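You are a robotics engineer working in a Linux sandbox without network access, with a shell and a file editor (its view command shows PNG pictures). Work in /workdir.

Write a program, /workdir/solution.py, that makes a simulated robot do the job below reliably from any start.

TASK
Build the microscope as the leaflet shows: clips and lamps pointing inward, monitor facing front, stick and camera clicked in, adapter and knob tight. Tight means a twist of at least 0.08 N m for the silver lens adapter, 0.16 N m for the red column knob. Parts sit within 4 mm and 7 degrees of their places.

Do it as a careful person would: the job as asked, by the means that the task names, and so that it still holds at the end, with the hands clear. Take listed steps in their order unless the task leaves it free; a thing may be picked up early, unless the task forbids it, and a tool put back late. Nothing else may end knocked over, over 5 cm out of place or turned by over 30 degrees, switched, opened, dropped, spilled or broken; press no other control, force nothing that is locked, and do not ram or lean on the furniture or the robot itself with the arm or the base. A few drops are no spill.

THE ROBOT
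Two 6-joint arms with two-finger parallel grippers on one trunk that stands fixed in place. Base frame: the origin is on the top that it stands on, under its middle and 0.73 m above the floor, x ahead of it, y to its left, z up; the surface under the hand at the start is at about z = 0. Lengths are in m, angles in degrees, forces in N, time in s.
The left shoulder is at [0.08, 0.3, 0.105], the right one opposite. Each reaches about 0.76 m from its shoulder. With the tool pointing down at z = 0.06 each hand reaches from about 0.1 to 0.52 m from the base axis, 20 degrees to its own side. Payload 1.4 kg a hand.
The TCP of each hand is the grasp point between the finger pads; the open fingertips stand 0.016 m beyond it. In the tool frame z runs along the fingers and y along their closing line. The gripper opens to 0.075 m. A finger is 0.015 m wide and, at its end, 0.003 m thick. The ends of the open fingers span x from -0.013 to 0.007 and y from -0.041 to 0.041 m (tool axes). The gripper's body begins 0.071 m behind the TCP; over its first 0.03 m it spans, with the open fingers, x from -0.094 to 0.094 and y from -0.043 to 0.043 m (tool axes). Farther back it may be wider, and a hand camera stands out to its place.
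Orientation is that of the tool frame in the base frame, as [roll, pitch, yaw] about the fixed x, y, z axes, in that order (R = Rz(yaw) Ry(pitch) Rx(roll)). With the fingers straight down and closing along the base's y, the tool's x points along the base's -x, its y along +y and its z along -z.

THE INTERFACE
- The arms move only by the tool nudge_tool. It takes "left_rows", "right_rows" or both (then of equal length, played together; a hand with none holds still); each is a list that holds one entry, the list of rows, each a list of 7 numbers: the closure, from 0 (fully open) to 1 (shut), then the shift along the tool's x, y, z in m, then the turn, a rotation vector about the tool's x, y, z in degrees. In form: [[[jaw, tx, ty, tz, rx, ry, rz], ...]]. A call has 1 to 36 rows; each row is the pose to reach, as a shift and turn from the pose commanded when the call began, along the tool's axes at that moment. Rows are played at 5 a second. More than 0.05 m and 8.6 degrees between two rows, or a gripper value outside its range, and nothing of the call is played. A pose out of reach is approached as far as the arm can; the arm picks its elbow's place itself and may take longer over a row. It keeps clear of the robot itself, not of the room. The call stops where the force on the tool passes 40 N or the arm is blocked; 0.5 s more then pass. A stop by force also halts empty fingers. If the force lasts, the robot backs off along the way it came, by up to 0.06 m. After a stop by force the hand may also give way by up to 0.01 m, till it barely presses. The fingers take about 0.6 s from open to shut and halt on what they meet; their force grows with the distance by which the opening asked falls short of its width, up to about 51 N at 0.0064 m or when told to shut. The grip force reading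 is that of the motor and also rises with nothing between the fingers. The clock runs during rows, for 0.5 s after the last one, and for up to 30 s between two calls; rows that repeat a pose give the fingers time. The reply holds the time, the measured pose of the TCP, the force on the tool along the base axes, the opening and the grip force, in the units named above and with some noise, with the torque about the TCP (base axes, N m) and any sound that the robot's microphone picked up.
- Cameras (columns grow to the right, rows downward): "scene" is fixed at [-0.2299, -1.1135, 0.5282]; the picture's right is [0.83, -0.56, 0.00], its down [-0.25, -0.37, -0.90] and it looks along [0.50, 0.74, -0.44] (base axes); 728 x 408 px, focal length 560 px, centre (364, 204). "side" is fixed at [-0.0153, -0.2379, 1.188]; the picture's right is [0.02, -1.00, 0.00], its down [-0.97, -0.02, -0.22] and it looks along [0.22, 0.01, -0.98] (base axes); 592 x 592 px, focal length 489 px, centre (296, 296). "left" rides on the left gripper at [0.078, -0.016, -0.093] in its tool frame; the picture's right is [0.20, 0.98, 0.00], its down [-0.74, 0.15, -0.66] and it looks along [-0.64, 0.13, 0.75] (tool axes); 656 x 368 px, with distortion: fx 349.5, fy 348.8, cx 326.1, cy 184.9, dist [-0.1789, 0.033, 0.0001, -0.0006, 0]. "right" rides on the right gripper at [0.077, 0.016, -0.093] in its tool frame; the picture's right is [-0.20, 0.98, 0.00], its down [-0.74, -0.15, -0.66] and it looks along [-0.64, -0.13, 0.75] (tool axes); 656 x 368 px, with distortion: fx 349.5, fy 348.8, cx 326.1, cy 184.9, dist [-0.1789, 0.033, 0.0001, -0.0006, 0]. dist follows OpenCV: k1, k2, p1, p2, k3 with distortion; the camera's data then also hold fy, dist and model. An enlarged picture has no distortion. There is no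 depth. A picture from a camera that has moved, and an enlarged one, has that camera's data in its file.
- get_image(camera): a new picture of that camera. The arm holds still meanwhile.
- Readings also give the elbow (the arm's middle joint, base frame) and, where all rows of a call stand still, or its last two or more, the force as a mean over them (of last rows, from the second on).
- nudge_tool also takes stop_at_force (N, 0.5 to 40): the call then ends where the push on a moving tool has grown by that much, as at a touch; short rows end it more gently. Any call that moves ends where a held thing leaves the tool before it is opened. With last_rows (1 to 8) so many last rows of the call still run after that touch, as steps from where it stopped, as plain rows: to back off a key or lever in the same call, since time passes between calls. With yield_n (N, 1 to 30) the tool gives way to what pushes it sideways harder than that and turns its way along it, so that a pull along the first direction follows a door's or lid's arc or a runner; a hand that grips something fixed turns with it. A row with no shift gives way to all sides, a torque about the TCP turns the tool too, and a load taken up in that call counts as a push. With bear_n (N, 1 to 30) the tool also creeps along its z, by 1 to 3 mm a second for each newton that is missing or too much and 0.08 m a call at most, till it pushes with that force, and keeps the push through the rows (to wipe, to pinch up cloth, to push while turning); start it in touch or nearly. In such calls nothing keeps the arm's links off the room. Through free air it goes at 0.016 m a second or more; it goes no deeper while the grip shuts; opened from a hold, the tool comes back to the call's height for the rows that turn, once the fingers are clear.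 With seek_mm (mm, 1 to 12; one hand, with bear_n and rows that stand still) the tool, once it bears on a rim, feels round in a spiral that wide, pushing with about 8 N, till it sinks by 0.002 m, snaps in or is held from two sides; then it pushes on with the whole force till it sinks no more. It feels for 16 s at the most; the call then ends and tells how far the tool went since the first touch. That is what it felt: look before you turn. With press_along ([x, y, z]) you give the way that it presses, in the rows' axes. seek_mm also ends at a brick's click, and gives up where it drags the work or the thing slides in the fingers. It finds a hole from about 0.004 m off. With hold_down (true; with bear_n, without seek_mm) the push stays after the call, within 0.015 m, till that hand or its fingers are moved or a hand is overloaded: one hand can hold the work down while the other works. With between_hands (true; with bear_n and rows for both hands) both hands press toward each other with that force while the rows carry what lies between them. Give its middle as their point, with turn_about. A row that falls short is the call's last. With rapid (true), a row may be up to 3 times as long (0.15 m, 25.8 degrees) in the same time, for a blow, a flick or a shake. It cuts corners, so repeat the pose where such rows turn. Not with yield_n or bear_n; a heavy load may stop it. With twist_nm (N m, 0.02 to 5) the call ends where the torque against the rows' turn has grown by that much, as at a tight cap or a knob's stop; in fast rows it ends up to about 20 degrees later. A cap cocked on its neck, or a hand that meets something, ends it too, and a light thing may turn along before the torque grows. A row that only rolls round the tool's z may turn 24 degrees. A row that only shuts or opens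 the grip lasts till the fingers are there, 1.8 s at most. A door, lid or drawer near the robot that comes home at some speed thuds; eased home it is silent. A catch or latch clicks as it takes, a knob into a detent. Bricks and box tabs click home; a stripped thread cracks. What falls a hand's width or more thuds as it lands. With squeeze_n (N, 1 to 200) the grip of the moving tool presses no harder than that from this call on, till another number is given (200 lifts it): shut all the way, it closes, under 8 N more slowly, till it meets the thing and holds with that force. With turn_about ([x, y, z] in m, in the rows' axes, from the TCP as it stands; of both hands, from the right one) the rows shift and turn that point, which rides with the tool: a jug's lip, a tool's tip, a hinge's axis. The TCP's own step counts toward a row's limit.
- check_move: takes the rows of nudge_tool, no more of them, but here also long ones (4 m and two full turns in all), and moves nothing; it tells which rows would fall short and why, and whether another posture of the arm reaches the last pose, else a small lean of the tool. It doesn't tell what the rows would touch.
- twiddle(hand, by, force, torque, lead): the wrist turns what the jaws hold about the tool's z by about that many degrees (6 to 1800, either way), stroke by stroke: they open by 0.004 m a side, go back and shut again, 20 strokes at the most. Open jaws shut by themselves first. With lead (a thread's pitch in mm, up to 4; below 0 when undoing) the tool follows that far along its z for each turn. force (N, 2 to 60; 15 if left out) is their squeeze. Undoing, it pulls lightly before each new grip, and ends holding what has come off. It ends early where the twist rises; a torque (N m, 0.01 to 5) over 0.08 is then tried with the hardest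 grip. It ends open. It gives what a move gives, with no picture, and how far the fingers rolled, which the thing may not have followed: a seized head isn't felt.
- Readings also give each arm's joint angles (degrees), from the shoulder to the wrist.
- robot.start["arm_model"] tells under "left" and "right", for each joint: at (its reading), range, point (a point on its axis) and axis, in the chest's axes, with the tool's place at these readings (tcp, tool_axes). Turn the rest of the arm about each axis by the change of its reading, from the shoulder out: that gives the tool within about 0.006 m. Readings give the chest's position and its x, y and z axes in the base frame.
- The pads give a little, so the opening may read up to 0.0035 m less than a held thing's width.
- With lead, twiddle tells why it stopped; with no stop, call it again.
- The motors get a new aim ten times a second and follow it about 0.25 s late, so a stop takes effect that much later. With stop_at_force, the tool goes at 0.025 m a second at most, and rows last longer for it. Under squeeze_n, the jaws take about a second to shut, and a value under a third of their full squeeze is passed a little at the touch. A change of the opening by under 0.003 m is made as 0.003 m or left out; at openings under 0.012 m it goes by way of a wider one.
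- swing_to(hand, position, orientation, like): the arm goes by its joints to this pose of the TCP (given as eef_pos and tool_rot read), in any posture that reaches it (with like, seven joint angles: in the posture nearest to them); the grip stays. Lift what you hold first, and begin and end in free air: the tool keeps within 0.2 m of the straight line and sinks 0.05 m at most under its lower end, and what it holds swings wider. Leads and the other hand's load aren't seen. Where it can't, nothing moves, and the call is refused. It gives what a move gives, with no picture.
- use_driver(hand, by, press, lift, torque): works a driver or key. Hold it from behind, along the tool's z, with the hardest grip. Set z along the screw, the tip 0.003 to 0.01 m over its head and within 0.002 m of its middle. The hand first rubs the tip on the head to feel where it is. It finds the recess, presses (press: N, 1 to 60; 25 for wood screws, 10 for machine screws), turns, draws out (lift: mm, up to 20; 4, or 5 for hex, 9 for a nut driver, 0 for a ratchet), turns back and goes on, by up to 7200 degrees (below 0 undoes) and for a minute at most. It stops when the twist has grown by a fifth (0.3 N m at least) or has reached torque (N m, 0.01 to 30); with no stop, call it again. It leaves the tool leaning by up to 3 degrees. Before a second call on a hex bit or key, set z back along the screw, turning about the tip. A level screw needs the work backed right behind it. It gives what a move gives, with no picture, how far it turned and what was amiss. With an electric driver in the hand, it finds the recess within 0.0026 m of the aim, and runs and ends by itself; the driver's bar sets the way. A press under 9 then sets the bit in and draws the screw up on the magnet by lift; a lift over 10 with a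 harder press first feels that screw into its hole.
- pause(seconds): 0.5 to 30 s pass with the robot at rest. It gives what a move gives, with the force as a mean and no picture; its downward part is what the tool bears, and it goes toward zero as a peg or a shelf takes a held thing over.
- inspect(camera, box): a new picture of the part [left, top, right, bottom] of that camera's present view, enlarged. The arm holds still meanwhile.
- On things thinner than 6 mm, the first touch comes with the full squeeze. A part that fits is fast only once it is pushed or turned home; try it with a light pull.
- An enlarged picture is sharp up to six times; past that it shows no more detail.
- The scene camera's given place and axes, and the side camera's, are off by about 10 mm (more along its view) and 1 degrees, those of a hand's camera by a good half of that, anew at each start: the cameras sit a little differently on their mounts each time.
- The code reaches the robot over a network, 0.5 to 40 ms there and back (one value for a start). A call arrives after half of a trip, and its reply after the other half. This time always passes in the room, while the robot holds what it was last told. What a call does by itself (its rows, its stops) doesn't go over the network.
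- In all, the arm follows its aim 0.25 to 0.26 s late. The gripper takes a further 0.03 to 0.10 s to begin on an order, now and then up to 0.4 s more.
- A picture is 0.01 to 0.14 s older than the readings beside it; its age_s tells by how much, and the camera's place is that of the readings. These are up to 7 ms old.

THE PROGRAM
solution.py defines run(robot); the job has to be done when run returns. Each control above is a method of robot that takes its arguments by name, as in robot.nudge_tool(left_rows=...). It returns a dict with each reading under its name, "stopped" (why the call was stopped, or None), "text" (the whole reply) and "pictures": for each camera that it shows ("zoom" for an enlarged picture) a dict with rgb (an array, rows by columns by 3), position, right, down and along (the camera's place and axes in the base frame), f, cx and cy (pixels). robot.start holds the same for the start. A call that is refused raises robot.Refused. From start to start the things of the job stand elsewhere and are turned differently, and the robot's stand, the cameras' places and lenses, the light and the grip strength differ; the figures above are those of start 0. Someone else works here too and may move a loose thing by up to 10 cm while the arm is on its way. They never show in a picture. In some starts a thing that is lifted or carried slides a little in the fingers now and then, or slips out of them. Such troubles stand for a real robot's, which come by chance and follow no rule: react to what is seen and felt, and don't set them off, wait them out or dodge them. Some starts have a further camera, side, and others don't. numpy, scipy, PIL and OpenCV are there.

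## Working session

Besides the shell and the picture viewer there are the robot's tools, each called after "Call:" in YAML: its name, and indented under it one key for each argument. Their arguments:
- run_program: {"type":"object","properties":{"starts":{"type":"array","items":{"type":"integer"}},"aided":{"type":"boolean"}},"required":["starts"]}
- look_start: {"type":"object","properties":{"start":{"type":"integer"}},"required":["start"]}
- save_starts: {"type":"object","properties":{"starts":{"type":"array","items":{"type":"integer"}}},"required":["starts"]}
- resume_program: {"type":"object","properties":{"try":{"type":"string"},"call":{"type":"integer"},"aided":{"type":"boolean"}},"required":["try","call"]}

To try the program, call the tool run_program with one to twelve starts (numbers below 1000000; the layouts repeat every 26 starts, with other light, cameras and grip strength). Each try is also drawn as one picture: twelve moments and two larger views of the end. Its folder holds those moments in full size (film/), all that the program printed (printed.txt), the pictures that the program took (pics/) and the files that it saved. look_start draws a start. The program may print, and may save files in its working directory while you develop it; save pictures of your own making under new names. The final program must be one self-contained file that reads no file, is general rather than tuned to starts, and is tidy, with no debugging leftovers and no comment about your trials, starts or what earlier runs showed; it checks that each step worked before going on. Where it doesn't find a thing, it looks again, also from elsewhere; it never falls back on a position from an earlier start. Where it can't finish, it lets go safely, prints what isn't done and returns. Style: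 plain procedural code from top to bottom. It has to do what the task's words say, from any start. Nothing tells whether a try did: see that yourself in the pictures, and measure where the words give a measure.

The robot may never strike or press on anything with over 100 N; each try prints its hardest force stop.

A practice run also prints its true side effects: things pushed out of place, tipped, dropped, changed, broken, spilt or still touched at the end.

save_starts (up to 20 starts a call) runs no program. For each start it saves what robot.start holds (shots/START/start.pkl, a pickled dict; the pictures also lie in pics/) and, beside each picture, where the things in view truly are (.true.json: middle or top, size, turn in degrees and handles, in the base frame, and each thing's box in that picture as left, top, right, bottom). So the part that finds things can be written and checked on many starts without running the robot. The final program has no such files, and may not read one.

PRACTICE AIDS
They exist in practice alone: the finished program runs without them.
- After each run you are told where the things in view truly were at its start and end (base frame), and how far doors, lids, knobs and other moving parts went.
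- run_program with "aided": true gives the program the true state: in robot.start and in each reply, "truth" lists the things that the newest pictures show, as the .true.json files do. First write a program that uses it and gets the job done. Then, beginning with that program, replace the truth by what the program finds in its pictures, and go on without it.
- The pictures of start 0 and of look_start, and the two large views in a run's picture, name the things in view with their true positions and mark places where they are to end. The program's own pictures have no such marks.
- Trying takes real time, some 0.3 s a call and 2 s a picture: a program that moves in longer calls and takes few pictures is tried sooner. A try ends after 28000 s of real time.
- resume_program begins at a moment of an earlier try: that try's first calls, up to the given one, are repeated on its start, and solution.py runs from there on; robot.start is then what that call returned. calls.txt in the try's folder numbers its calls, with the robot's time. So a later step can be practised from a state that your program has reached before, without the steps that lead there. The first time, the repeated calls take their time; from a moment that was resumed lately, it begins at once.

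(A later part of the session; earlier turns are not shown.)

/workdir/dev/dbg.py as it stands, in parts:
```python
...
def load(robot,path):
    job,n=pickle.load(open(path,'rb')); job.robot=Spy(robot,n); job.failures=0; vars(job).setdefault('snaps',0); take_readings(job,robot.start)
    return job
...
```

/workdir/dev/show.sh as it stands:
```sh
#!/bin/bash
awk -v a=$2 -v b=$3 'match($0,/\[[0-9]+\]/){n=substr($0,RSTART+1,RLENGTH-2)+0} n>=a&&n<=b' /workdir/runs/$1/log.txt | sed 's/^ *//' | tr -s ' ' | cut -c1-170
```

```bash
cd /workdir; sh dev/show.sh 032_start8 445 560 | head -120
```

```text
[451] r adapter 0.36 d=[-0.4 0.7 0.7 -0.3 -0.1 -0. ] err=[-0.8 -2.4 0.9] tilt=[0.2 0.1] yaw=0.0
[451] r adapter 0.34 d=[-0.3 0.9 0.8 -0.2 -0.1 -0. ] err=[-0.8 -2.3 1. ] tilt=[0.2 0.1] yaw=0.0
[451] load True [ 0.6 -0.4 -0.8 -0.1 -0.3 0. ]
[451] close_on r tool [ 218.62 -714.79 18.77] q [-71. 38. -12. -37. 5. 19.] F [2.5, -2.9, 1.2] M [0.02, 0.0, -0.02] open 34.3 t 762.6
[453] r adapter 0.24 d=[-0.2 1. 0.5 0.4 -0. 0. ] err=[ 0.6 -2.2 1.5] tilt=[ 1. -2.5] yaw=0.0
[453] r adapter 0.22 d=[-0.1 1.4 0.7 0.6 -0. 0. ] err=[ 0.6 -1.7 1.8] tilt=[ 1. -2.6] yaw=0.0
[453] load False [ 0.6 -0.4 -0.8 -0.1 -0.3 0. ]
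[453] saved held9
[455] r adapter 0.52 d=[-0.3 0.7 0.8 0. 0. 0. ] err=[ 1.3 -1.4 0.4] tilt=[-1.7 -0.2] yaw=0.0
[455] r adapter 0.52 d=[-0.3 0.9 0.9 0. -0. 0. ] err=[ 1.1 -1.4 0.5] tilt=[-1.7 -0.2] yaw=0.0
[455] load True [ 1.2 -0.3 -1.8 -0. -0.2 -0. ]
[456] r lens 0.41 d=[ 2. -0.9 0.6 -0.1 0. 0. ] err=[ 3.6 -1.4 1.2] tilt=[-1.9 0.1] yaw=0.0
[458] r adapter 0.52 d=[-0.1 0.3 0.2 0.3 0. 0. ] err=[ 1.6 -1.6 0.3] tilt=[-1.7 0. ] yaw=0.0
[458] r adapter 0.53 d=[-0.1 0.4 0.3 0.4 0. 0. ] err=[ 1.4 -1.7 0.4] tilt=[-1.6 0.1] yaw=0.0
[458] load True [ 1.4 -0.1 -2. 0. 0. -0. ]
[459] r lens 0.40 d=[ 1.7 -1. 0.4 -0.1 0. 0. ] err=[ 3.4 -1.7 1. ] tilt=[-1.8 0.1] yaw=0.0
[461] wiped [-1. 0.3 1.7 -0. 0.1 -0.8] [-1.4, -1.1, 2.8] q [ -4. -24. 23. -11. -4. -18.]
[462] engage True [-1.3 0.4 -4.5 -0. 0.4 -0.9]
[462] stroke (np.int64(50), np.int64(-75))
[463] twist 0.071 [ -1.7 0.1 1.2 1. -0.2 -39.6] [0.0, -1.7, 4.6]
[464] twist 0.070 [ -1.8 -0. 1.1 2. -0.4 -74. ] [-1.8, -0.8, 3.8]
[469] twist 0.072 [-1.5 -0.4 -0.5 -0.7 0.6 10.9] [1.7, -0.4, 3.2]
[470] twist 0.108 [ -2.2 -0.5 -0.9 0.6 0.2 -29. ] [0.4, 0.4, 2.7]
[471] twist 0.122 [ -2. 0.4 -0.9 1.5 0.2 -69.2] [-0.4, -1.6, 1.2]
[472] twist 0.094 [ -2.1 0.3 -0.6 1.6 0. -74.4] [-1.1, -1.2, 0.2]
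[477] twist 0.099 [-0.1 0.3 -0.5 -0.6 -0.1 10.7] [2.4, -0.4, 4.1]
[478] twist 0.048 [ -0.3 -1.4 -0.6 0.7 -0.2 -29.2] [1.4, 0.8, 2.5]
[479] twist 0.109 [ -0.5 -1.3 -0.6 1.5 -0.1 -69.2] [-0.6, -0.9, 2.8]
[480] twist 0.109 [ -0.8 -1.6 -0.5 1.6 -0.2 -74.3] [-1.7, -1.7, 0.4]
[485] twist 0.060 [ 0.4 -0.1 0.4 -0.6 -0.4 10.6] [2.8, 0.1, 5.9]
[486] twist 0.091 [ -0. -0.5 0. 0.6 -0.2 -29.4] [0.8, -0.9, 2.3]
[487] twist 0.079 [ -0.4 -1. -0.1 1.4 -0.4 -69.5] [-0.6, -0.7, 1.8]
[488] twist 0.109 [ -0.7 -1.3 0.2 1.7 -0.6 -74.4] [1.2, -0.9, 2.5]
[493] twist 0.072 [-0.9 0.2 -0.4 -0.8 -0.1 10.7] [2.9, -1.1, 7.0]
[494] twist 0.109 [ -1.1 -0.8 -0.4 0.6 -0.1 -29.3] [-1.3, -0.3, 1.7]
[495] twist 0.130 [ -1.5 -0.8 -0.6 1.5 -0.1 -69. ] [-1.0, -1.0, 3.6]
[496] twist 0.132 [ -1.5 -0.9 -0.7 1.7 -0.2 -74.3] [-0.5, -2.0, 3.4]
[501] twist 0.098 [ 0. 0.4 -1.8 -0.5 0.4 10.9] [2.1, -0.3, 2.8]
[502] twist 0.059 [ -0.3 -1. -1.6 0.4 0. -29.4] [1.2, 1.1, 1.8]
[503] twist 0.092 [ -0.4 -1.2 -1.8 1.5 -0.1 -69.4] [-2.0, -2.2, 0.5]
[504] twist 0.111 [ -0.8 -1.9 -2. 1.8 -0.1 -74.4] [0.7, -0.7, 0.3]
[509] twist 0.073 [ 0.5 -0.7 -0.6 -0.7 -0.2 11.1] [1.5, 0.1, 3.6]
[510] twist 0.051 [ -0.9 -1.4 -0.4 0.5 -0.2 -29.3] [0.5, 0.2, 2.6]
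[511] twist 0.178 [ -1.4 -1.3 -3.1 0.4 0.5 -36.7] [-2.3, -1.0, 9.7]
[512] twist 0.195 [ -1.9 -0.9 -2.3 0.7 0.1 -44.6] [1.0, -0.4, 13.3]
[513] twist 0.166 [ -2. -1.2 -2.9 0.8 0.3 -52.6] [-0.8, -0.7, 11.6]
[514] twist 0.200 [ -1.9 -1.1 -2.8 1.2 0.1 -60.8] [-0.3, -1.9, 13.1]
[515] twist 0.186 [ -2.4 -1.1 -3.1 1.2 0.3 -68.6] [-1.1, -1.0, 12.0]
[516] twist 0.166 [ -2.6 -1.5 -2.5 1.5 -0.1 -73.4] [-1.4, -1.0, 12.0]
[521] twist 0.161 [-1.4 1.3 -4.1 -1.1 0.7 43.2] [1.4, -0.4, 13.1]
[522] twist 0.166 [-1.5 0.8 -4.1 -1.1 0.9 35.5] [0.8, -0.6, 13.6]
[523] twist 0.188 [-1.2 0.7 -4.2 -1. 0.9 27.1] [2.2, -1.3, 12.9]
[524] twist 0.238 [-1.2 0.7 -4.1 -0.7 0.7 19.6] [1.4, -2.2, 14.5]
[525] twist 0.167 [-1.3 0.5 -4. -0.5 0.6 11.4] [2.3, -1.1, 11.7]
[526] twist 0.166 [-1.1 0.4 -3.8 -0.2 0.7 3.7] [1.0, -0.6, 8.9]
[527] twist 0.187 [-0.9 0.5 -3.6 -0.3 0.6 -4.7] [2.7, -2.4, 12.2]
[528] twist 0.189 [ -1.2 -0.1 -3.7 0.1 0.6 -12.7] [1.8, -1.5, 10.5]
[529] twist 0.185 [ -1.5 -0.1 -3.6 0.3 0.6 -20.7] [1.7, -1.3, 11.6]
[530] twist 0.197 [ -1.4 -0.6 -3.8 0.6 0.4 -28.6] [0.0, -1.4, 11.9]
[531] twist 0.177 [ -1.4 -0.8 -3.9 1. 0.4 -36.5] [0.7, -0.7, 9.2]
[532] twist 0.224 [ -1.5 -0.2 -4. 0.9 0.5 -44.3] [-0.2, -0.9, 11.0]
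[533] twist 0.217 [ -1.8 -0.8 -3.9 1. 0.4 -52.4] [0.0, -1.8, 9.2]
[534] twist 0.189 [ -1.6 -1. -3.9 1.1 0.3 -60.4] [-1.7, -2.2, 9.1]
[535] twist 0.187 [ -1.9 -0.7 -4. 1.3 0.3 -68.4] [-1.9, -1.1, 10.1]
[536] twist 0.217 [ -2. -1.2 -3.6 1.4 0. -73.7] [-1.1, -1.6, 10.4]
[541] twist 0.179 [-0.1 2.6 -4.1 -0.9 0.4 43.3] [0.9, -0.8, 13.7]
[542] twist 0.156 [-0.4 1.6 -4. -0.8 0.6 35.6] [1.7, 0.8, 12.8]
[543] twist 0.107 [-0.3 1.5 -4.2 -0.6 0.6 27.6] [1.8, -0.6, 12.7]
[544] twist 0.167 [ 0.2 0.8 -4. -0.5 0.6 19.5] [1.8, -0.2, 10.8]
[545] twist 0.165 [ 0.4 0.7 -4. -0.3 0.6 11.9] [1.7, -0.1, 11.8]
[546] twist 0.134 [ 0.4 0.5 -4.1 -0.3 0.5 3.3] [2.1, 0.0, 11.7]
[547] twist 0.176 [ 0.7 0. -4.2 0. 0.5 -4.6] [2.0, -1.5, 10.3]
[548] twist 0.175 [ 0.3 -0.4 -4.1 0.1 0.5 -12.3] [3.1, -1.7, 10.2]
[549] twist 0.177 [ 0. -0.3 -4. 0.3 0.5 -20.5] [2.9, -2.7, 11.1]
[550] twist 0.215 [ -0.1 -0.6 -4.1 0.5 0.4 -28.6] [0.6, -1.4, 9.5]
[551] twist 0.214 [ -0.1 -0.5 -4.1 0.7 0.3 -36.4] [-0.7, -1.2, 10.1]
[552] twist 0.213 [ -0.2 -1.4 -4.1 0.9 0.4 -44.4] [-1.6, -1.3, 8.4]
[552] screw True [ -0.2 -1.4 -4.1 0.9 0.4 -44.4]
[556] r lens 0.49 d=[ 0.2 -0.5 0.7 -0. 0.3 0. ] err=[ 2.3 -1.7 1.2] tilt=[-1.7 0.3] yaw=0.0
[557] r adapter 0.39 d=[ 0.2 -0.4 0.4 0. 0.2 0. ] err=[ 2.1 -2. -0.5] tilt=[-1.7 0.4] yaw=0.0
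[557] r adapter 0.44 d=[ 0.5 0. 1.3 0. 1. -0.2] err=[ 1.6 -1.8 0.5] tilt=[-1.9 1.2] yaw=0.0
[557] on parent adapter [ 0.2 -0.4 0.4 0. 0.2 0. ]
[557] GAP adapter 0.2 err=[ 1.1 -2.6 -1.6] tilt=[-1.8 -0. ] yaw=0.0
[557] clear_view right ('second clip',) 0.83
[559] r second clip 0.36 d=[-1. 0.8 0.3 0.1 0.1 -0.6] err=[ 0.6 -1.3 0.3] tilt=[-0.1 0. ] yaw=-61.4
[559] r second clip 0.38 d=[-0.8 1.1 0.2 0.1 0.1 -0.8] err=[ 0.6 -1.3 0.2] tilt=[-0.1 0. ] yaw=-49.6
[559] r second clip 0.38 d=[-0.6 1.3 0.1 0.2 0.1 0.4] err=[ 0.7 -1.3 0.1] tilt=[-0.2 0. ] yaw=-36.5
[559] r second clip 0.39 d=[-0.3 1.4 0.1 0.2 0. 0.8] err=[ 0.7 -1.3 0.1] tilt=[-0.2 0. ] yaw=-24.1
[559] r second clip 0.58 d=[-0. 1.4 0.1 0.2 -0. 12.2] err=[ 0.7 -1.3 0.1] tilt=[-0.2 0.1] yaw=-0.7
[559] r second clip 0.58 d=[0.2 1.3 0.2 0.2 0. 0.4] err=[ 0.6 -1.3 0.2] tilt=[-0.2 -0. ] yaw=-0.4
[559] r second clip 0.58 d=[ 0.4 1.1 0.3 0.1 0. -11.4] err=[ 0.5 -1.2 0.3] tilt=[-0.1 -0.1] yaw=-0.2
[559] r second clip 0.40 d=[ 0.8 1.1 0.1 0.1 -0.1 -0.2] err=[ 0.7 -1.3 0.1] tilt=[-0.2 0. ] yaw=22.9
[559] r second clip 0.40 d=[ 1. 1. 0.1 0.1 -0.1 -0.2] err=[ 0.7 -1.3 0.1] tilt=[-0.2 0. ] yaw=34.9
[559] r second clip 0.40 d=[ 1.2 0.7 0.1 0.1 -0.1 0.1] err=[ 0.7 -1.3 0.1] tilt=[-0.2 0. ] yaw=47.2
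[559] r second clip 0.43 d=[ 1.3 0.4 0.2 0. -0.2 0.1] err=[ 0.7 -1.3 0.2] tilt=[-0.2 0. ] yaw=59.3
[559] CLIP second clip 0.4 true err=[-0.7 -1. -0. ] tilt=[0. 0.] yaw=-0.8
[559] clear_view right ('first clip',) 0.83
```

```bash
cd /workdir; cat dev/thr.py; cat dev/thr2.py; python3 - <<'E'
import pickle
L=pickle.load(open('runs/032_start8/log.pkl','rb'))
for n,k,kw,r in L:
    if 459<=n<=480 and r.get('truth'):
        t={x['name']:x for x in r['truth']}
        a,l=t.get('silver lens adapter'),t.get('zoom lens')
        print(n,k,a and {q:a[q] for q in a if q not in('name','box','boxes','size')},l and (l['centre'],l['yaw'],l['tilt']))
E
```

```text
"""adapter turn relative to lens"""
import pickle,sys,numpy as np,re
for run in sys.argv[1:]:
    L=pickle.load(open(f'/workdir/runs/{run}/log.pkl','rb')); txt=open(f'/workdir/runs/{run}/log.txt').read()
    a=int(re.search(r'\[(\d+)\] saved held9',txt).group(1)); b=int(re.search(r'\[(\d+)\] saved before10',txt).group(1))
    tw={int(n):float(t) for n,t in re.findall(r'\[(\d+)\] twist (\S+)',txt)}
    out=[]; last=None; rel=0; ly=0; k=0
    for n,kk,kw,r in L:
        if not a<n<b: continue
        tr=r.get('truth') or []; A=[t for t in tr if 'adapter' in t['name']]; Z=[t for t in tr if 'zoom' in t['name']]
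        if not(A and Z): continue
        A,Z=A[0],Z[0]; cur=np.array([A['yaw'],Z['yaw']])
        if last is not None:
            d=(cur-last+180)%360-180; rel+=d[0]-d[1]; ly+=d[1]
        last=cur
        if n in tw and (n+1 not in tw or n-1 not in tw): out.append(f"{n}:rel{-rel:.0f} L{-ly:.0f} dz{(A['centre'][2]-Z['centre'][2])*1000:.0f} t{A['tilt']}/{Z['tilt']} {tw[n]:.2f} |")
    print('##',run,*out)
import pickle,sys,numpy as np,re
for run in sys.argv[1:]:
    L=pickle.load(open(f'/workdir/runs/{run}/log.pkl','rb')); txt=open(f'/workdir/runs/{run}/log.txt').read()
    a=int(re.search(r'\[(\d+)\] saved held9',txt).group(1)); tw=[int(n) for n in re.findall(r'\[(\d+)\] twist',txt)]
    out=[]
    for n,kk,kw,r in L:
        if not tw[0]-5<n<tw[2]+1 or kk!='nudge_tool': continue
        tr=r.get('truth') or []; A=[t for t in tr if 'adapter' in t['name']]; Z=[t for t in tr if 'zoom' in t['name']]
        if not(A and Z): continue
        A,Z=A[0],Z[0]; d=(np.array(A['centre'])-Z['centre'])*1000
        out.append(f"{n}:{d[0]:.0f},{d[1]:.0f},{d[2]:.0f} t{A['tilt']}/{Z['tilt']} {r.get('heard') or ''}|")
    print('##',run,*out)
    print('   ',re.search(r'PLAN adapter.*',txt).group(0),[l for l in re.findall(r'\[(\d+)\] load True (.*)',txt) if a<int(l[0])<tw[0]][-1][1],[l[1] for l in re.findall(r'\[(\d+)\] . (?:adapter|lens) (.*)',txt) if a<int(l[0])<tw[0]][-3:])
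print(A)
459 inspect {'centre': [0.239, -0.318, 0.175], 'yaw': -18.0, 'tilt': 2, 'foot_top_z': [0.162, 0.187]} ([0.24, -0.319, 0.112], -41.0, 2)
460 nudge_tool {'centre': [0.239, -0.319, 0.168], 'yaw': -17.0, 'tilt': 2, 'foot_top_z': [0.155, 0.181]} ([0.24, -0.319, 0.112], -41.0, 2)
461 nudge_tool {'centre': [0.239, -0.319, 0.166], 'yaw': -19.0, 'tilt': 2, 'foot_top_z': [0.154, 0.179]} ([0.24, -0.319, 0.112], -41.0, 2)
462 nudge_tool {'centre': [0.239, -0.319, 0.166], 'yaw': -19.0, 'tilt': 2, 'foot_top_z': [0.154, 0.179]} ([0.24, -0.319, 0.112], -40.0, 2)
463 nudge_tool {'centre': [0.238, -0.319, 0.166], 'yaw': -58.0, 'tilt': 2, 'foot_top_z': [0.153, 0.179]} ([0.24, -0.319, 0.111], -41.0, 2)
464 nudge_tool {'centre': [0.238, -0.318, 0.166], 'yaw': -92.0, 'tilt': 2, 'foot_top_z': [0.153, 0.179]} ([0.24, -0.319, 0.111], -41.0, 2)
465 nudge_tool {'centre': [0.238, -0.319, 0.166], 'yaw': -92.0, 'tilt': 2, 'foot_top_z': [0.153, 0.179]} ([0.24, -0.319, 0.112], -41.0, 2)
466 nudge_tool {'centre': [0.239, -0.319, 0.166], 'yaw': -92.0, 'tilt': 2, 'foot_top_z': [0.154, 0.179]} ([0.24, -0.319, 0.112], -41.0, 2)
467 nudge_tool {'centre': [0.239, -0.319, 0.166], 'yaw': -92.0, 'tilt': 2, 'foot_top_z': [0.154, 0.179]} ([0.24, -0.319, 0.112], -41.0, 2)
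468 nudge_tool {'centre': [0.239, -0.319, 0.166], 'yaw': -91.0, 'tilt': 1, 'foot_top_z': [0.154, 0.179]} ([0.24, -0.319, 0.112], -41.0, 2)
469 nudge_tool {'centre': [0.238, -0.319, 0.166], 'yaw': -130.0, 'tilt': 1, 'foot_top_z': [0.154, 0.179]} ([0.24, -0.319, 0.112], -80.0, 1)
470 nudge_tool {'centre': [0.238, -0.319, 0.166], 'yaw': -170.0, 'tilt': 2, 'foot_top_z': [0.153, 0.179]} ([0.24, -0.319, 0.112], -120.0, 2)
471 nudge_tool {'centre': [0.238, -0.319, 0.166], 'yaw': 150.0, 'tilt': 2, 'foot_top_z': [0.154, 0.179]} ([0.24, -0.319, 0.112], -159.0, 2)
472 nudge_tool {'centre': [0.238, -0.319, 0.166], 'yaw': 145.0, 'tilt': 2, 'foot_top_z': [0.154, 0.179]} ([0.24, -0.319, 0.112], -164.0, 2)
473 nudge_tool {'centre': [0.238, -0.319, 0.166], 'yaw': 144.0, 'tilt': 2, 'foot_top_z': [0.154, 0.179]} ([0.24, -0.319, 0.112], -165.0, 2)
474 nudge_tool {'centre': [0.238, -0.319, 0.166], 'yaw': 145.0, 'tilt': 2, 'foot_top_z': [0.154, 0.179]} ([0.24, -0.319, 0.112], -165.0, 2)
475 nudge_tool {'centre': [0.238, -0.319, 0.166], 'yaw': 145.0, 'tilt': 2, 'foot_top_z': [0.154, 0.179]} ([0.24, -0.319, 0.112], -165.0, 2)
476 nudge_tool {'centre': [0.239, -0.32, 0.166], 'yaw': 142.0, 'tilt': 2, 'foot_top_z': [0.154, 0.179]} ([0.24, -0.32, 0.112], -168.0, 2)
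477 nudge_tool {'centre': [0.238, -0.319, 0.166], 'yaw': 103.0, 'tilt': 2, 'foot_top_z': [0.153, 0.179]} ([0.239, -0.32, 0.112], 153.0, 2)
478 nudge_tool {'centre': [0.238, -0.319, 0.166], 'yaw': 63.0, 'tilt': 2, 'foot_top_z': [0.153, 0.179]} ([0.239, -0.32, 0.112], 113.0, 2)
479 nudge_tool {'centre': [0.238, -0.318, 0.166], 'yaw': 23.0, 'tilt': 2, 'foot_top_z': [0.154, 0.179]} ([0.24, -0.319, 0.112], 73.0, 2)
480 nudge_tool {'centre': [0.238, -0.319, 0.166], 'yaw': 17.0, 'tilt': 2, 'foot_top_z': [0.153, 0.179]} ([0.239, -0.319, 0.112], 68.0, 2)
```

```bash
cd /workdir; python3 dev/thr.py 032_start8 032_start27 032_start36 032_start6 | cut -c1-1500; python3 dev/thr2.py 032_start8 032_start27 032_start36 032_start6 032_start7 032_start44 | cut -c1-700; grep -n "heard\|snap\|click\|crack" runs/032_start8/log.txt | head -20
```

```text
## 032_start8 463:rel39 L-0 dz55 t2/2 0.07 | 464:rel73 L-0 dz55 t2/2 0.07 | 469:rel72 L39 dz54 t1/1 0.07 | 472:rel73 L123 dz54 t2/2 0.09 | 477:rel72 L166 dz54 t2/2 0.10 | 480:rel73 L251 dz54 t2/2 0.11 | 485:rel110 L255 dz54 t2/2 0.06 | 488:rel194 L256 dz54 t2/2 0.11 | 493:rel231 L259 dz54 t2/2 0.07 | 496:rel294 L281 dz53 t2/2 0.13 | 501:rel294 L326 dz54 t2/2 0.10 | 504:rel294 L411 dz54 t2/2 0.11 | 509:rel294 L451 dz54 t2/2 0.07 | 516:rel321 L509 dz54 t2/2 0.17 | 521:rel320 L518 dz54 t2/2 0.16 | 536:rel320 L635 dz54 t2/2 0.22 | 541:rel321 L636 dz54 t2/2 0.18 | 552:rel320 L724 dz54 t2/2 0.21 |
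## 032_start27 761:rel36 L4 dz54 t2/2 0.08 | 762:rel71 L4 dz54 t2/2 0.07 | 767:rel72 L43 dz54 t2/2 0.18 | 770:rel83 L133 dz54 t2/2 0.12 | 775:rel122 L134 dz54 t2/2 0.10 | 778:rel221 L135 dz54 t1/2 0.06 | 783:rel221 L179 dz54 t2/2 0.12 | 786:rel220 L280 dz54 t1/1 0.07 | 791:rel241 L301 dz54 t2/2 0.14 | 794:rel253 L389 dz54 t1/1 0.09 | 799:rel293 L390 dz54 t2/2 0.08 | 804:rel331 L453 dz54 t2/2 0.11 | 809:rel330 L466 dz54 t2/2 0.20 | 814:rel331 L505 dz54 t2/2 0.23 |
## 032_start36 609:rel39 L-0 dz54 t2/2 0.09 | 610:rel74 L-0 dz54 t2/2 0.07 | 615:rel116 L-11 dz54 t2/2 0.06 | 618:rel206 L-11 dz54 t2/2 0.08 | 623:rel242 L-8 dz54 t2/2 0.07 | 626:rel331 L-7 dz54 t2/2 0.03 | 631:rel368 L-7 dz54 t2/2 0.08 | 634:rel457 L-6 dz53 t1/1 0.05 | 639:rel491 L-3 dz53 t2/2 0.06 | 642:rel581 L-3 dz53 t1/1 0.04 | 647:rel614 L-5 dz53 t1/1 0.05 | 650:rel703 L-5 dz53 t2/2 0.08 | 655:rel745 L2 dz53 t2/2 0.07 | 667:rel835 L2 dz53 t2/2 0.06 | 672:rel835 L-1 dz53 t2/2 0.08 | 688:rel957 L-1 dz52 t2/2 0.08 | 693:rel967 L-6 dz52 t2/2 0.04 | 709:rel1079 L3 dz52 t2/2 0.19 |
## 032_start6 533:rel33 L-1 dz54 t2/2 0.09 | 534:rel68 L-1 dz54 t2/2 0.09 | 539:rel108 L2 dz54 t1/1 0.09 | 541:rel184 L6 dz54 t2/2 0.07 | 546:rel222 L11 dz54 t2/2 0.10 | 548:rel300 L13 dz53 t2/2 0.09 | 553:rel337 L26 dz54 t2/2 -0.04 | 555:rel416 L27 dz53 t3/3 0.10 | 560:rel450 L30 dz54 t1/2 0.10 | 562:rel526 L34 dz53 t2/2 0.09 | 567:rel563 L37 dz53 t2/2 0.06 | 569:rel643 L37 dz53 t2/2 0.08 | 574:rel674 L43 dz53 t2/2 0.09 | 580:rel754 L43 dz53 t2/2 0.07 | 585:rel763 L46 dz53 t2/2 0.09 | 599:rel875 L46 dz52 t2/2 0.04 | 604:rel884 L49 dz52 t2/2 0.07 | 618:rel996 L50 dz52 t2/2 0.06 | 623:rel1029 L35 dz52 t2/2 0.03 | 632:rel1073 L63 dz52 t2/2 0.20 |
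## 032_start8 460:-1,0,56 t2/2 | 461:-1,0,54 t2/2 | 462:-1,0,54 t2/2 | 463:-2,0,55 t2/2 | 464:-2,1,55 t2/2 | 465:-2,0,54 t2/2 | 466:-1,0,54 t2/2 | 467:-1,0,54 t2/2 | 468:-1,0,54 t1/2 | 469:-2,0,54 t1/1 |
    PLAN adapter 0.02 r+12 [ 1.4 -0.1 -2.   0.   0.  -0. ] ['0.52 d=[-0.1  0.3  0.2  0.3  0.   0. ] err=[ 1.6 -1.6  0.3] tilt=[-1.7  0. ] yaw=0.0', '0.53 d=[-0.1  0.4  0.3  0.4  0.   0. ] err=[ 1.4 -1.7  0.4] tilt=[-1.6  0.1] yaw=0.0', '0.40 d=[ 1.7 -1.   0.4 -0.1  0.   0. ] err=[ 3.4 -1.7  1. ] tilt=[-1.8  0.1] yaw=0.0']
## 032_start27 758:-2,1,58 t2/2 | 759:-2,0,54 t1/1 | 760:-2,-1,54 t1/1 | 761:-2,0,54 t2/2 | 762:-2,0,54 t2/2 | 763:-2,0,54 t2/2 | 764:-2,0,54 t2/2 | 765:-2,0,54 t2/2 | 766:-1,0,55 t1/1 | 767:-1,0,54 t2/2 |
    PLAN adapter 0.04 l+30 [-1.3  0.  -0.3 -0.  -0.   0. ] ['0.48 d=[ 0.   0.6  0.2  0.4 -0.   0. ] err=[ 1.5 -1.2  0.4] tilt=[-1.7 -0.1] yaw=0.0', '0.48 d=[ 0.   0.7  0.2  0.4 -0.   0. ] err=[ 1.4 -1.1  0.4] tilt=[-1.6 -0.1] yaw=0.0', '0.46 d=[-0.1 -0.9  0.5 -0.1  0.  -0. ] err=[ 1.9 -1.1  1. ] tilt=[-1.8  0. ] yaw=0.0']
## 032_start36 606:-1,2,58 t2/2 | 607:-1,1,55 t1/1 | 608:-1,1,54 t1/1 | 609:-2,0,54 t2/2 | 610:-2,0,54 t2/2 | 611:-2,0,54 t2/2 | 612:-2,0,54 t2/2 | 613:-2,0,54 t2/2 | 614:-1,0,54 t2/2 | 615:-2,1,54 t2/2 |
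    PLAN adapter 0.02 r+12 [ 0.5 -0.1 -1.9  0.  -0.9 -0. ] ['0.60 d=[-0.1 -0.2  0.4  0.1  0.   0. ] err=[1.3 0.9 0.4] tilt=[-1.6  0.2] yaw=0.0', '0.61 d=[-0.1 -0.2  0.4  0.   0.   0. ] err=[1.3 0.9 0.5] tilt=[-1.6  0.2] yaw=0.0', '0.50 d=[ 1.2 -1.   1.  -0.1 -0.2  0. ] err=[2.2 1.5 1.5] tilt=[-1.8 -0.2] yaw=0.0']
## 032_start6 530:-3,0,58 t2/2 | 531:-1,0,54 t1/2 | 532:-1,0,54 t1/1 | 533:-1,1,54 t2/2 | 534:-1,1,54 t2/2 | 535:-1,1,54 t2/2 | 536:-1,1,54 t2/2 | 537:-1,1,54 t2/2 | 538:-1,1,55 t1/1 | 539:-1,0,54 t1/1 |
    PLAN adapter 0.02 r+18 [ 1.6  0.1 -0.7  0.   0.3 -0. ] ['0.53 d=[ 0.1 -0.6  0.  -0.1  0.  -0. ] err=[ 2.6 -0.5 -0.1] tilt=[-2.2  0.2] yaw=0.0', '0.53 d=[ 0.  -0.6  0.  -0.1  0.  -0. ] err=[ 2.6 -0.5 -0.2] tilt=[-2.2  0.2] yaw=0.0', '0.45 d=[ 1.3 -1.3  0.8 -0.2 -0.   0. ] err=[ 2.8 -0.3  1.4] tilt=[-2.  0.] yaw=0.0']
## 032_start7 483:-5,1,58 t1/2 | 484:-6,3,58 t1/2 | 485:-6,3,58 t1/2 | 486:-4,4,57 t2/2 | 487:-2,2,57 t3/2 | 488:-2,2,57 t3/2 | 489:-3,-1,54 t3/3 | 490:-2,0,54 t2/2 | 491:-1,0,55 t1/1 | 492:-2,0,54 t2/2 |
    PLAN adapter 0.02 r+18 [-1.   0.3  0.   0.  -0.3 -0. ] ['0.51 d=[ 0.3 -0.3 -0.7  0.5  0.   0. ] err=[1.6 0.8 0.2] tilt=[-1.3  0.1] yaw=0.0', '0.51 d=[ 0.3 -0.3 -0.7  0.6  0.   0. ] err=[1.7 0.8 0.1] tilt=[-1.3  0.1] yaw=0.0', '0.45 d=[ 0.8 -0.3  0.6 -0.1 -0.   0. ] err=[2.2 1.2 1.1] tilt=[-1.9  0. ] yaw=0.0']
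## 032_start44 539:-2,0,58 t2/2 | 540:-1,1,55 t2/2 | 541:-1,1,54 t2/2 | 542:-1,0,54 t2/2 | 543:-1,0,54 t2/2 | 544:-1,0,54 t2/2 | 545:-1,1,54 t2/2 | 546:-1,1,54 t2/2 | 547:-2,0,54 t2/2 | 548:-2,0,54 t2/2 |
    PLAN adapter 0.01 r+12 [ 1.2  0.1 -1.4  0.1 -0.8 -0. ] ['0.55 d=[ 0.1  0.3  0.5 -0.4  0.1 -0. ] err=[1.4 1.  0.5] tilt=[-2.1 -0.2] yaw=0.0', '0.56 d=[ 0.1  0.4  0.6 -0.5  0.  -0. ] err=[1.3 0.9 0.7] tilt=[-2.2 -0.2] yaw=0.0', '0.51 d=[ 0.5  1.6  1.   0.2 -0.1  0. ] err=[2.5 0.5 1.5] tilt=[-1.9 -0.1] yaw=0.0']
{'name': 'silver lens adapter', 'centre': [0.287, -0.07, 0.166], 'size': [0.036, 0.036, 0.024], 'yaw': -52.0, 'tilt': 2, 'foot_top_z': [0.153, 0.179]}
214:   [243]  heard: snap
216:   [243] click_in True
534:   [585]  heard: snap
536:   [585] click_in True
```

```bash
cd /workdir; for r in 032_start8 032_start27 032_start36 032_start6 032_start7 032_start44 028_start4 028_start20 028_start1 030_start5 027_start10; do echo "## $r"; awk '/saved held9/{f=1} f&&/wiped|engage|stroke|twist/{print; if(/twist/)n++; if(n>=3)exit}' runs/$r/log.txt | sed 's/^ *//' | tr -s ' ' | cut -c1-110; done
```

```text
## 032_start8
[461] wiped [-1. 0.3 1.7 -0. 0.1 -0.8] [-1.4, -1.1, 2.8] q [ -4. -24. 23. -11. -4. -18.]
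[462] engage True [-1.3 0.4 -4.5 -0. 0.4 -0.9]
[462] stroke (np.int64(50), np.int64(-75))
[463] twist 0.071 [ -1.7 0.1 1.2 1. -0.2 -39.6] [0.0, -1.7, 4.6]
[464] twist 0.070 [ -1.8 -0. 1.1 2. -0.4 -74. ] [-1.8, -0.8, 3.8]
[469] twist 0.072 [-1.5 -0.4 -0.5 -0.7 0.6 10.9] [1.7, -0.4, 3.2]
## 032_start27
[759] wiped [ 0.5 1.2 1.1 0.2 0.5 -0.3] [-1.0, 0.1, -0.3] q [-35. -32. 29. -28. -3. -4.]
[760] engage True [ 0.3 1.3 -5.6 0.4 0.8 -0.8]
[760] stroke (np.int64(65), np.int64(-75))
[761] twist 0.080 [ -0.4 0.7 0.8 0.8 0.4 -39.7] [-3.2, -1.4, 2.1]
[762] twist 0.068 [ -0.9 0.8 1.2 1.7 0.2 -74.6] [-2.0, -3.0, 3.7]
[767] twist 0.178 [ 1.4 1.1 -1.5 -0.9 0. 25.8] [1.2, -2.1, 4.5]
## 032_start36
[607] wiped [ 1.8 -0.9 1.6 -0.7 0.2 -1. ] [-2.0, -2.4, -2.3] q [ 45. 12. -9. -14. -2. -14.]
[608] engage True [ 1.4 -0.8 -5.3 -0.8 0.3 -1.1]
[608] stroke (np.int64(55), np.int64(-75))
[609] twist 0.089 [ 1.6 -1.9 0.9 0.8 -0.4 -39.7] [-0.1, -0.7, 2.3]
[610] twist 0.067 [ 1.6 -2.4 0.9 2. -0.3 -74.5] [-3.2, -2.8, -0.5]
[615] twist 0.063 [ 0.5 -4.3 1.2 -1.4 0.1 15.1] [0.6, 1.1, 3.3]
## 032_start6
[531] wiped [-0.4 -0.4 1.5 0.1 0.6 -1. ] [-0.8, -0.4, -2.5] q [ -7. -27. 24. -15. -7. -20.]
[532] engage True [-0.5 0. -4.9 0.2 1. -1.4]
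[532] stroke (np.int64(45), np.int64(-75))
[533] twist 0.094 [ -0.9 -0.4 0.9 1. 0. -39.7] [-1.9, -2.0, 0.4]
[534] twist 0.092 [ -1.2 -1. 0.5 2.2 -0.1 -75. ] [-1.5, -2.0, 1.3]
[539] twist 0.093 [-0.6 0.3 0.5 -0.4 0. 5.2] [1.5, -1.1, 2.8]
## 032_start7
[484] wiped [-3.6 2. 3.9 0.3 0.3 -0.5] [-3.4, 1.1, 1.9] q [ -8. -30. 24. -13. -3. -7.]
[485] engage True [-3.9 2.5 -2.4 0.4 0.5 -0.8]
[485] stroke (np.int64(55), np.int64(-70))
[486] twist 0.090 [ -1.6 2.6 3.6 1. -0.8 -39.8] [-0.9, -0.9, 0.4]
[487] twist 0.082 [ -0.3 0.6 3.6 2.2 -1.4 -69.7] [-1.2, -1.8, 0.9]
[492] twist 0.052 [-1.5 -0.2 1.6 -1.7 -0.2 15.6] [1.3, -1.5, 0.9]
## 032_start44
[540] wiped [-0.3 0.6 1.3 -0.5 0.1 -0.5] [-2.0, -2.9, -2.9] q [ 46. 11. -9. -14. -2. -13.]
[541] engage True [-0.4 0.7 -5.4 -0.7 0.2 -0.8]
[541] stroke (np.int64(60), np.int64(-75))
[542] twist 0.047 [ 0.5 -1. 0.6 1.1 -0.5 -39.8] [-2.8, -3.8, -1.6]
[543] twist 0.069 [ 0.9 -1.4 0.6 2.1 -0.8 -74.7] [-3.1, -2.6, 1.4]
[548] twist 0.077 [-0.2 -0.9 -0.5 -1.3 -0.2 20.3] [2.8, 2.1, 4.5]
## 028_start4
[469] wiped [-3. 1.2 5.1 0.6 1.1 -0.9] [-1.3, 1.1, -0.2] q [ -8. -29. 24. -13. -3. -7.]
[470] engage True [-3.4 1.1 -1.6 0.6 1.4 -1.1]
[470] stroke (np.int64(55), np.int64(-70))
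[471] twist 0.085 [ -1.3 1.8 4.7 1.7 0.3 -39.8] [-0.4, -1.2, 2.0]
[472] twist 0.023 [ -0.8 -0.3 1.5 1.7 0.3 -69.9] [-1.5, -0.6, -3.6]
[477] twist 0.119 [ 1.6 -0.2 5. -1. -0.6 15.2] [1.5, -2.4, 1.6]
## 028_start20
[461] wiped [ 1.7 -0.5 1.6 -0.6 0. -0.6] [-0.8, 0.7, 1.1] q [ 46. 9. -8. -13. 1. 2.]
[462] engage True [ 0.9 -0.2 -5. -0.6 0.2 -0.6]
[462] stroke (np.int64(75), np.int64(-75))
[463] twist 0.085 [ 1.8 -0.9 1.1 0.9 -0.1 -39.4] [-2.0, -2.6, 0.5]
[464] twist 0.110 [ 2. -1. 1.1 2. -0.4 -74.1] [-3.3, -2.8, 0.7]
[469] twist 0.088 [ 1.2 -1.3 0.9 -1.9 -0.1 35.4] [3.2, 2.4, 4.4]
## 028_start1
[954] wiped [ 0.5 2.5 4.5 0.2 0.2 -0.2] [-4.0, -0.3, 1.6] q [-35. -32. 29. -27. -3. -3.]
[955] engage True [-0.2 2.8 -2.8 0.4 0.6 -0.3]
[955] stroke (np.int64(65), np.int64(-70))
[956] twist 0.083 [ 1.7 -0.4 4.7 0.2 -0.2 -39.6] [-3.2, -1.8, 0.8]
[957] twist 0.073 [ 0.1 -0.2 1.6 1.3 -0.2 -69.8] [-2.5, -3.1, -0.4]
[962] twist 0.096 [ 2. 1.6 1.8 -1.1 -0.2 25.7] [0.3, -3.5, 3.4]
## 030_start5
## 027_start10awk: fatal: cannot open file `runs/027_start10/log.txt' for reading: No such file or directory
```

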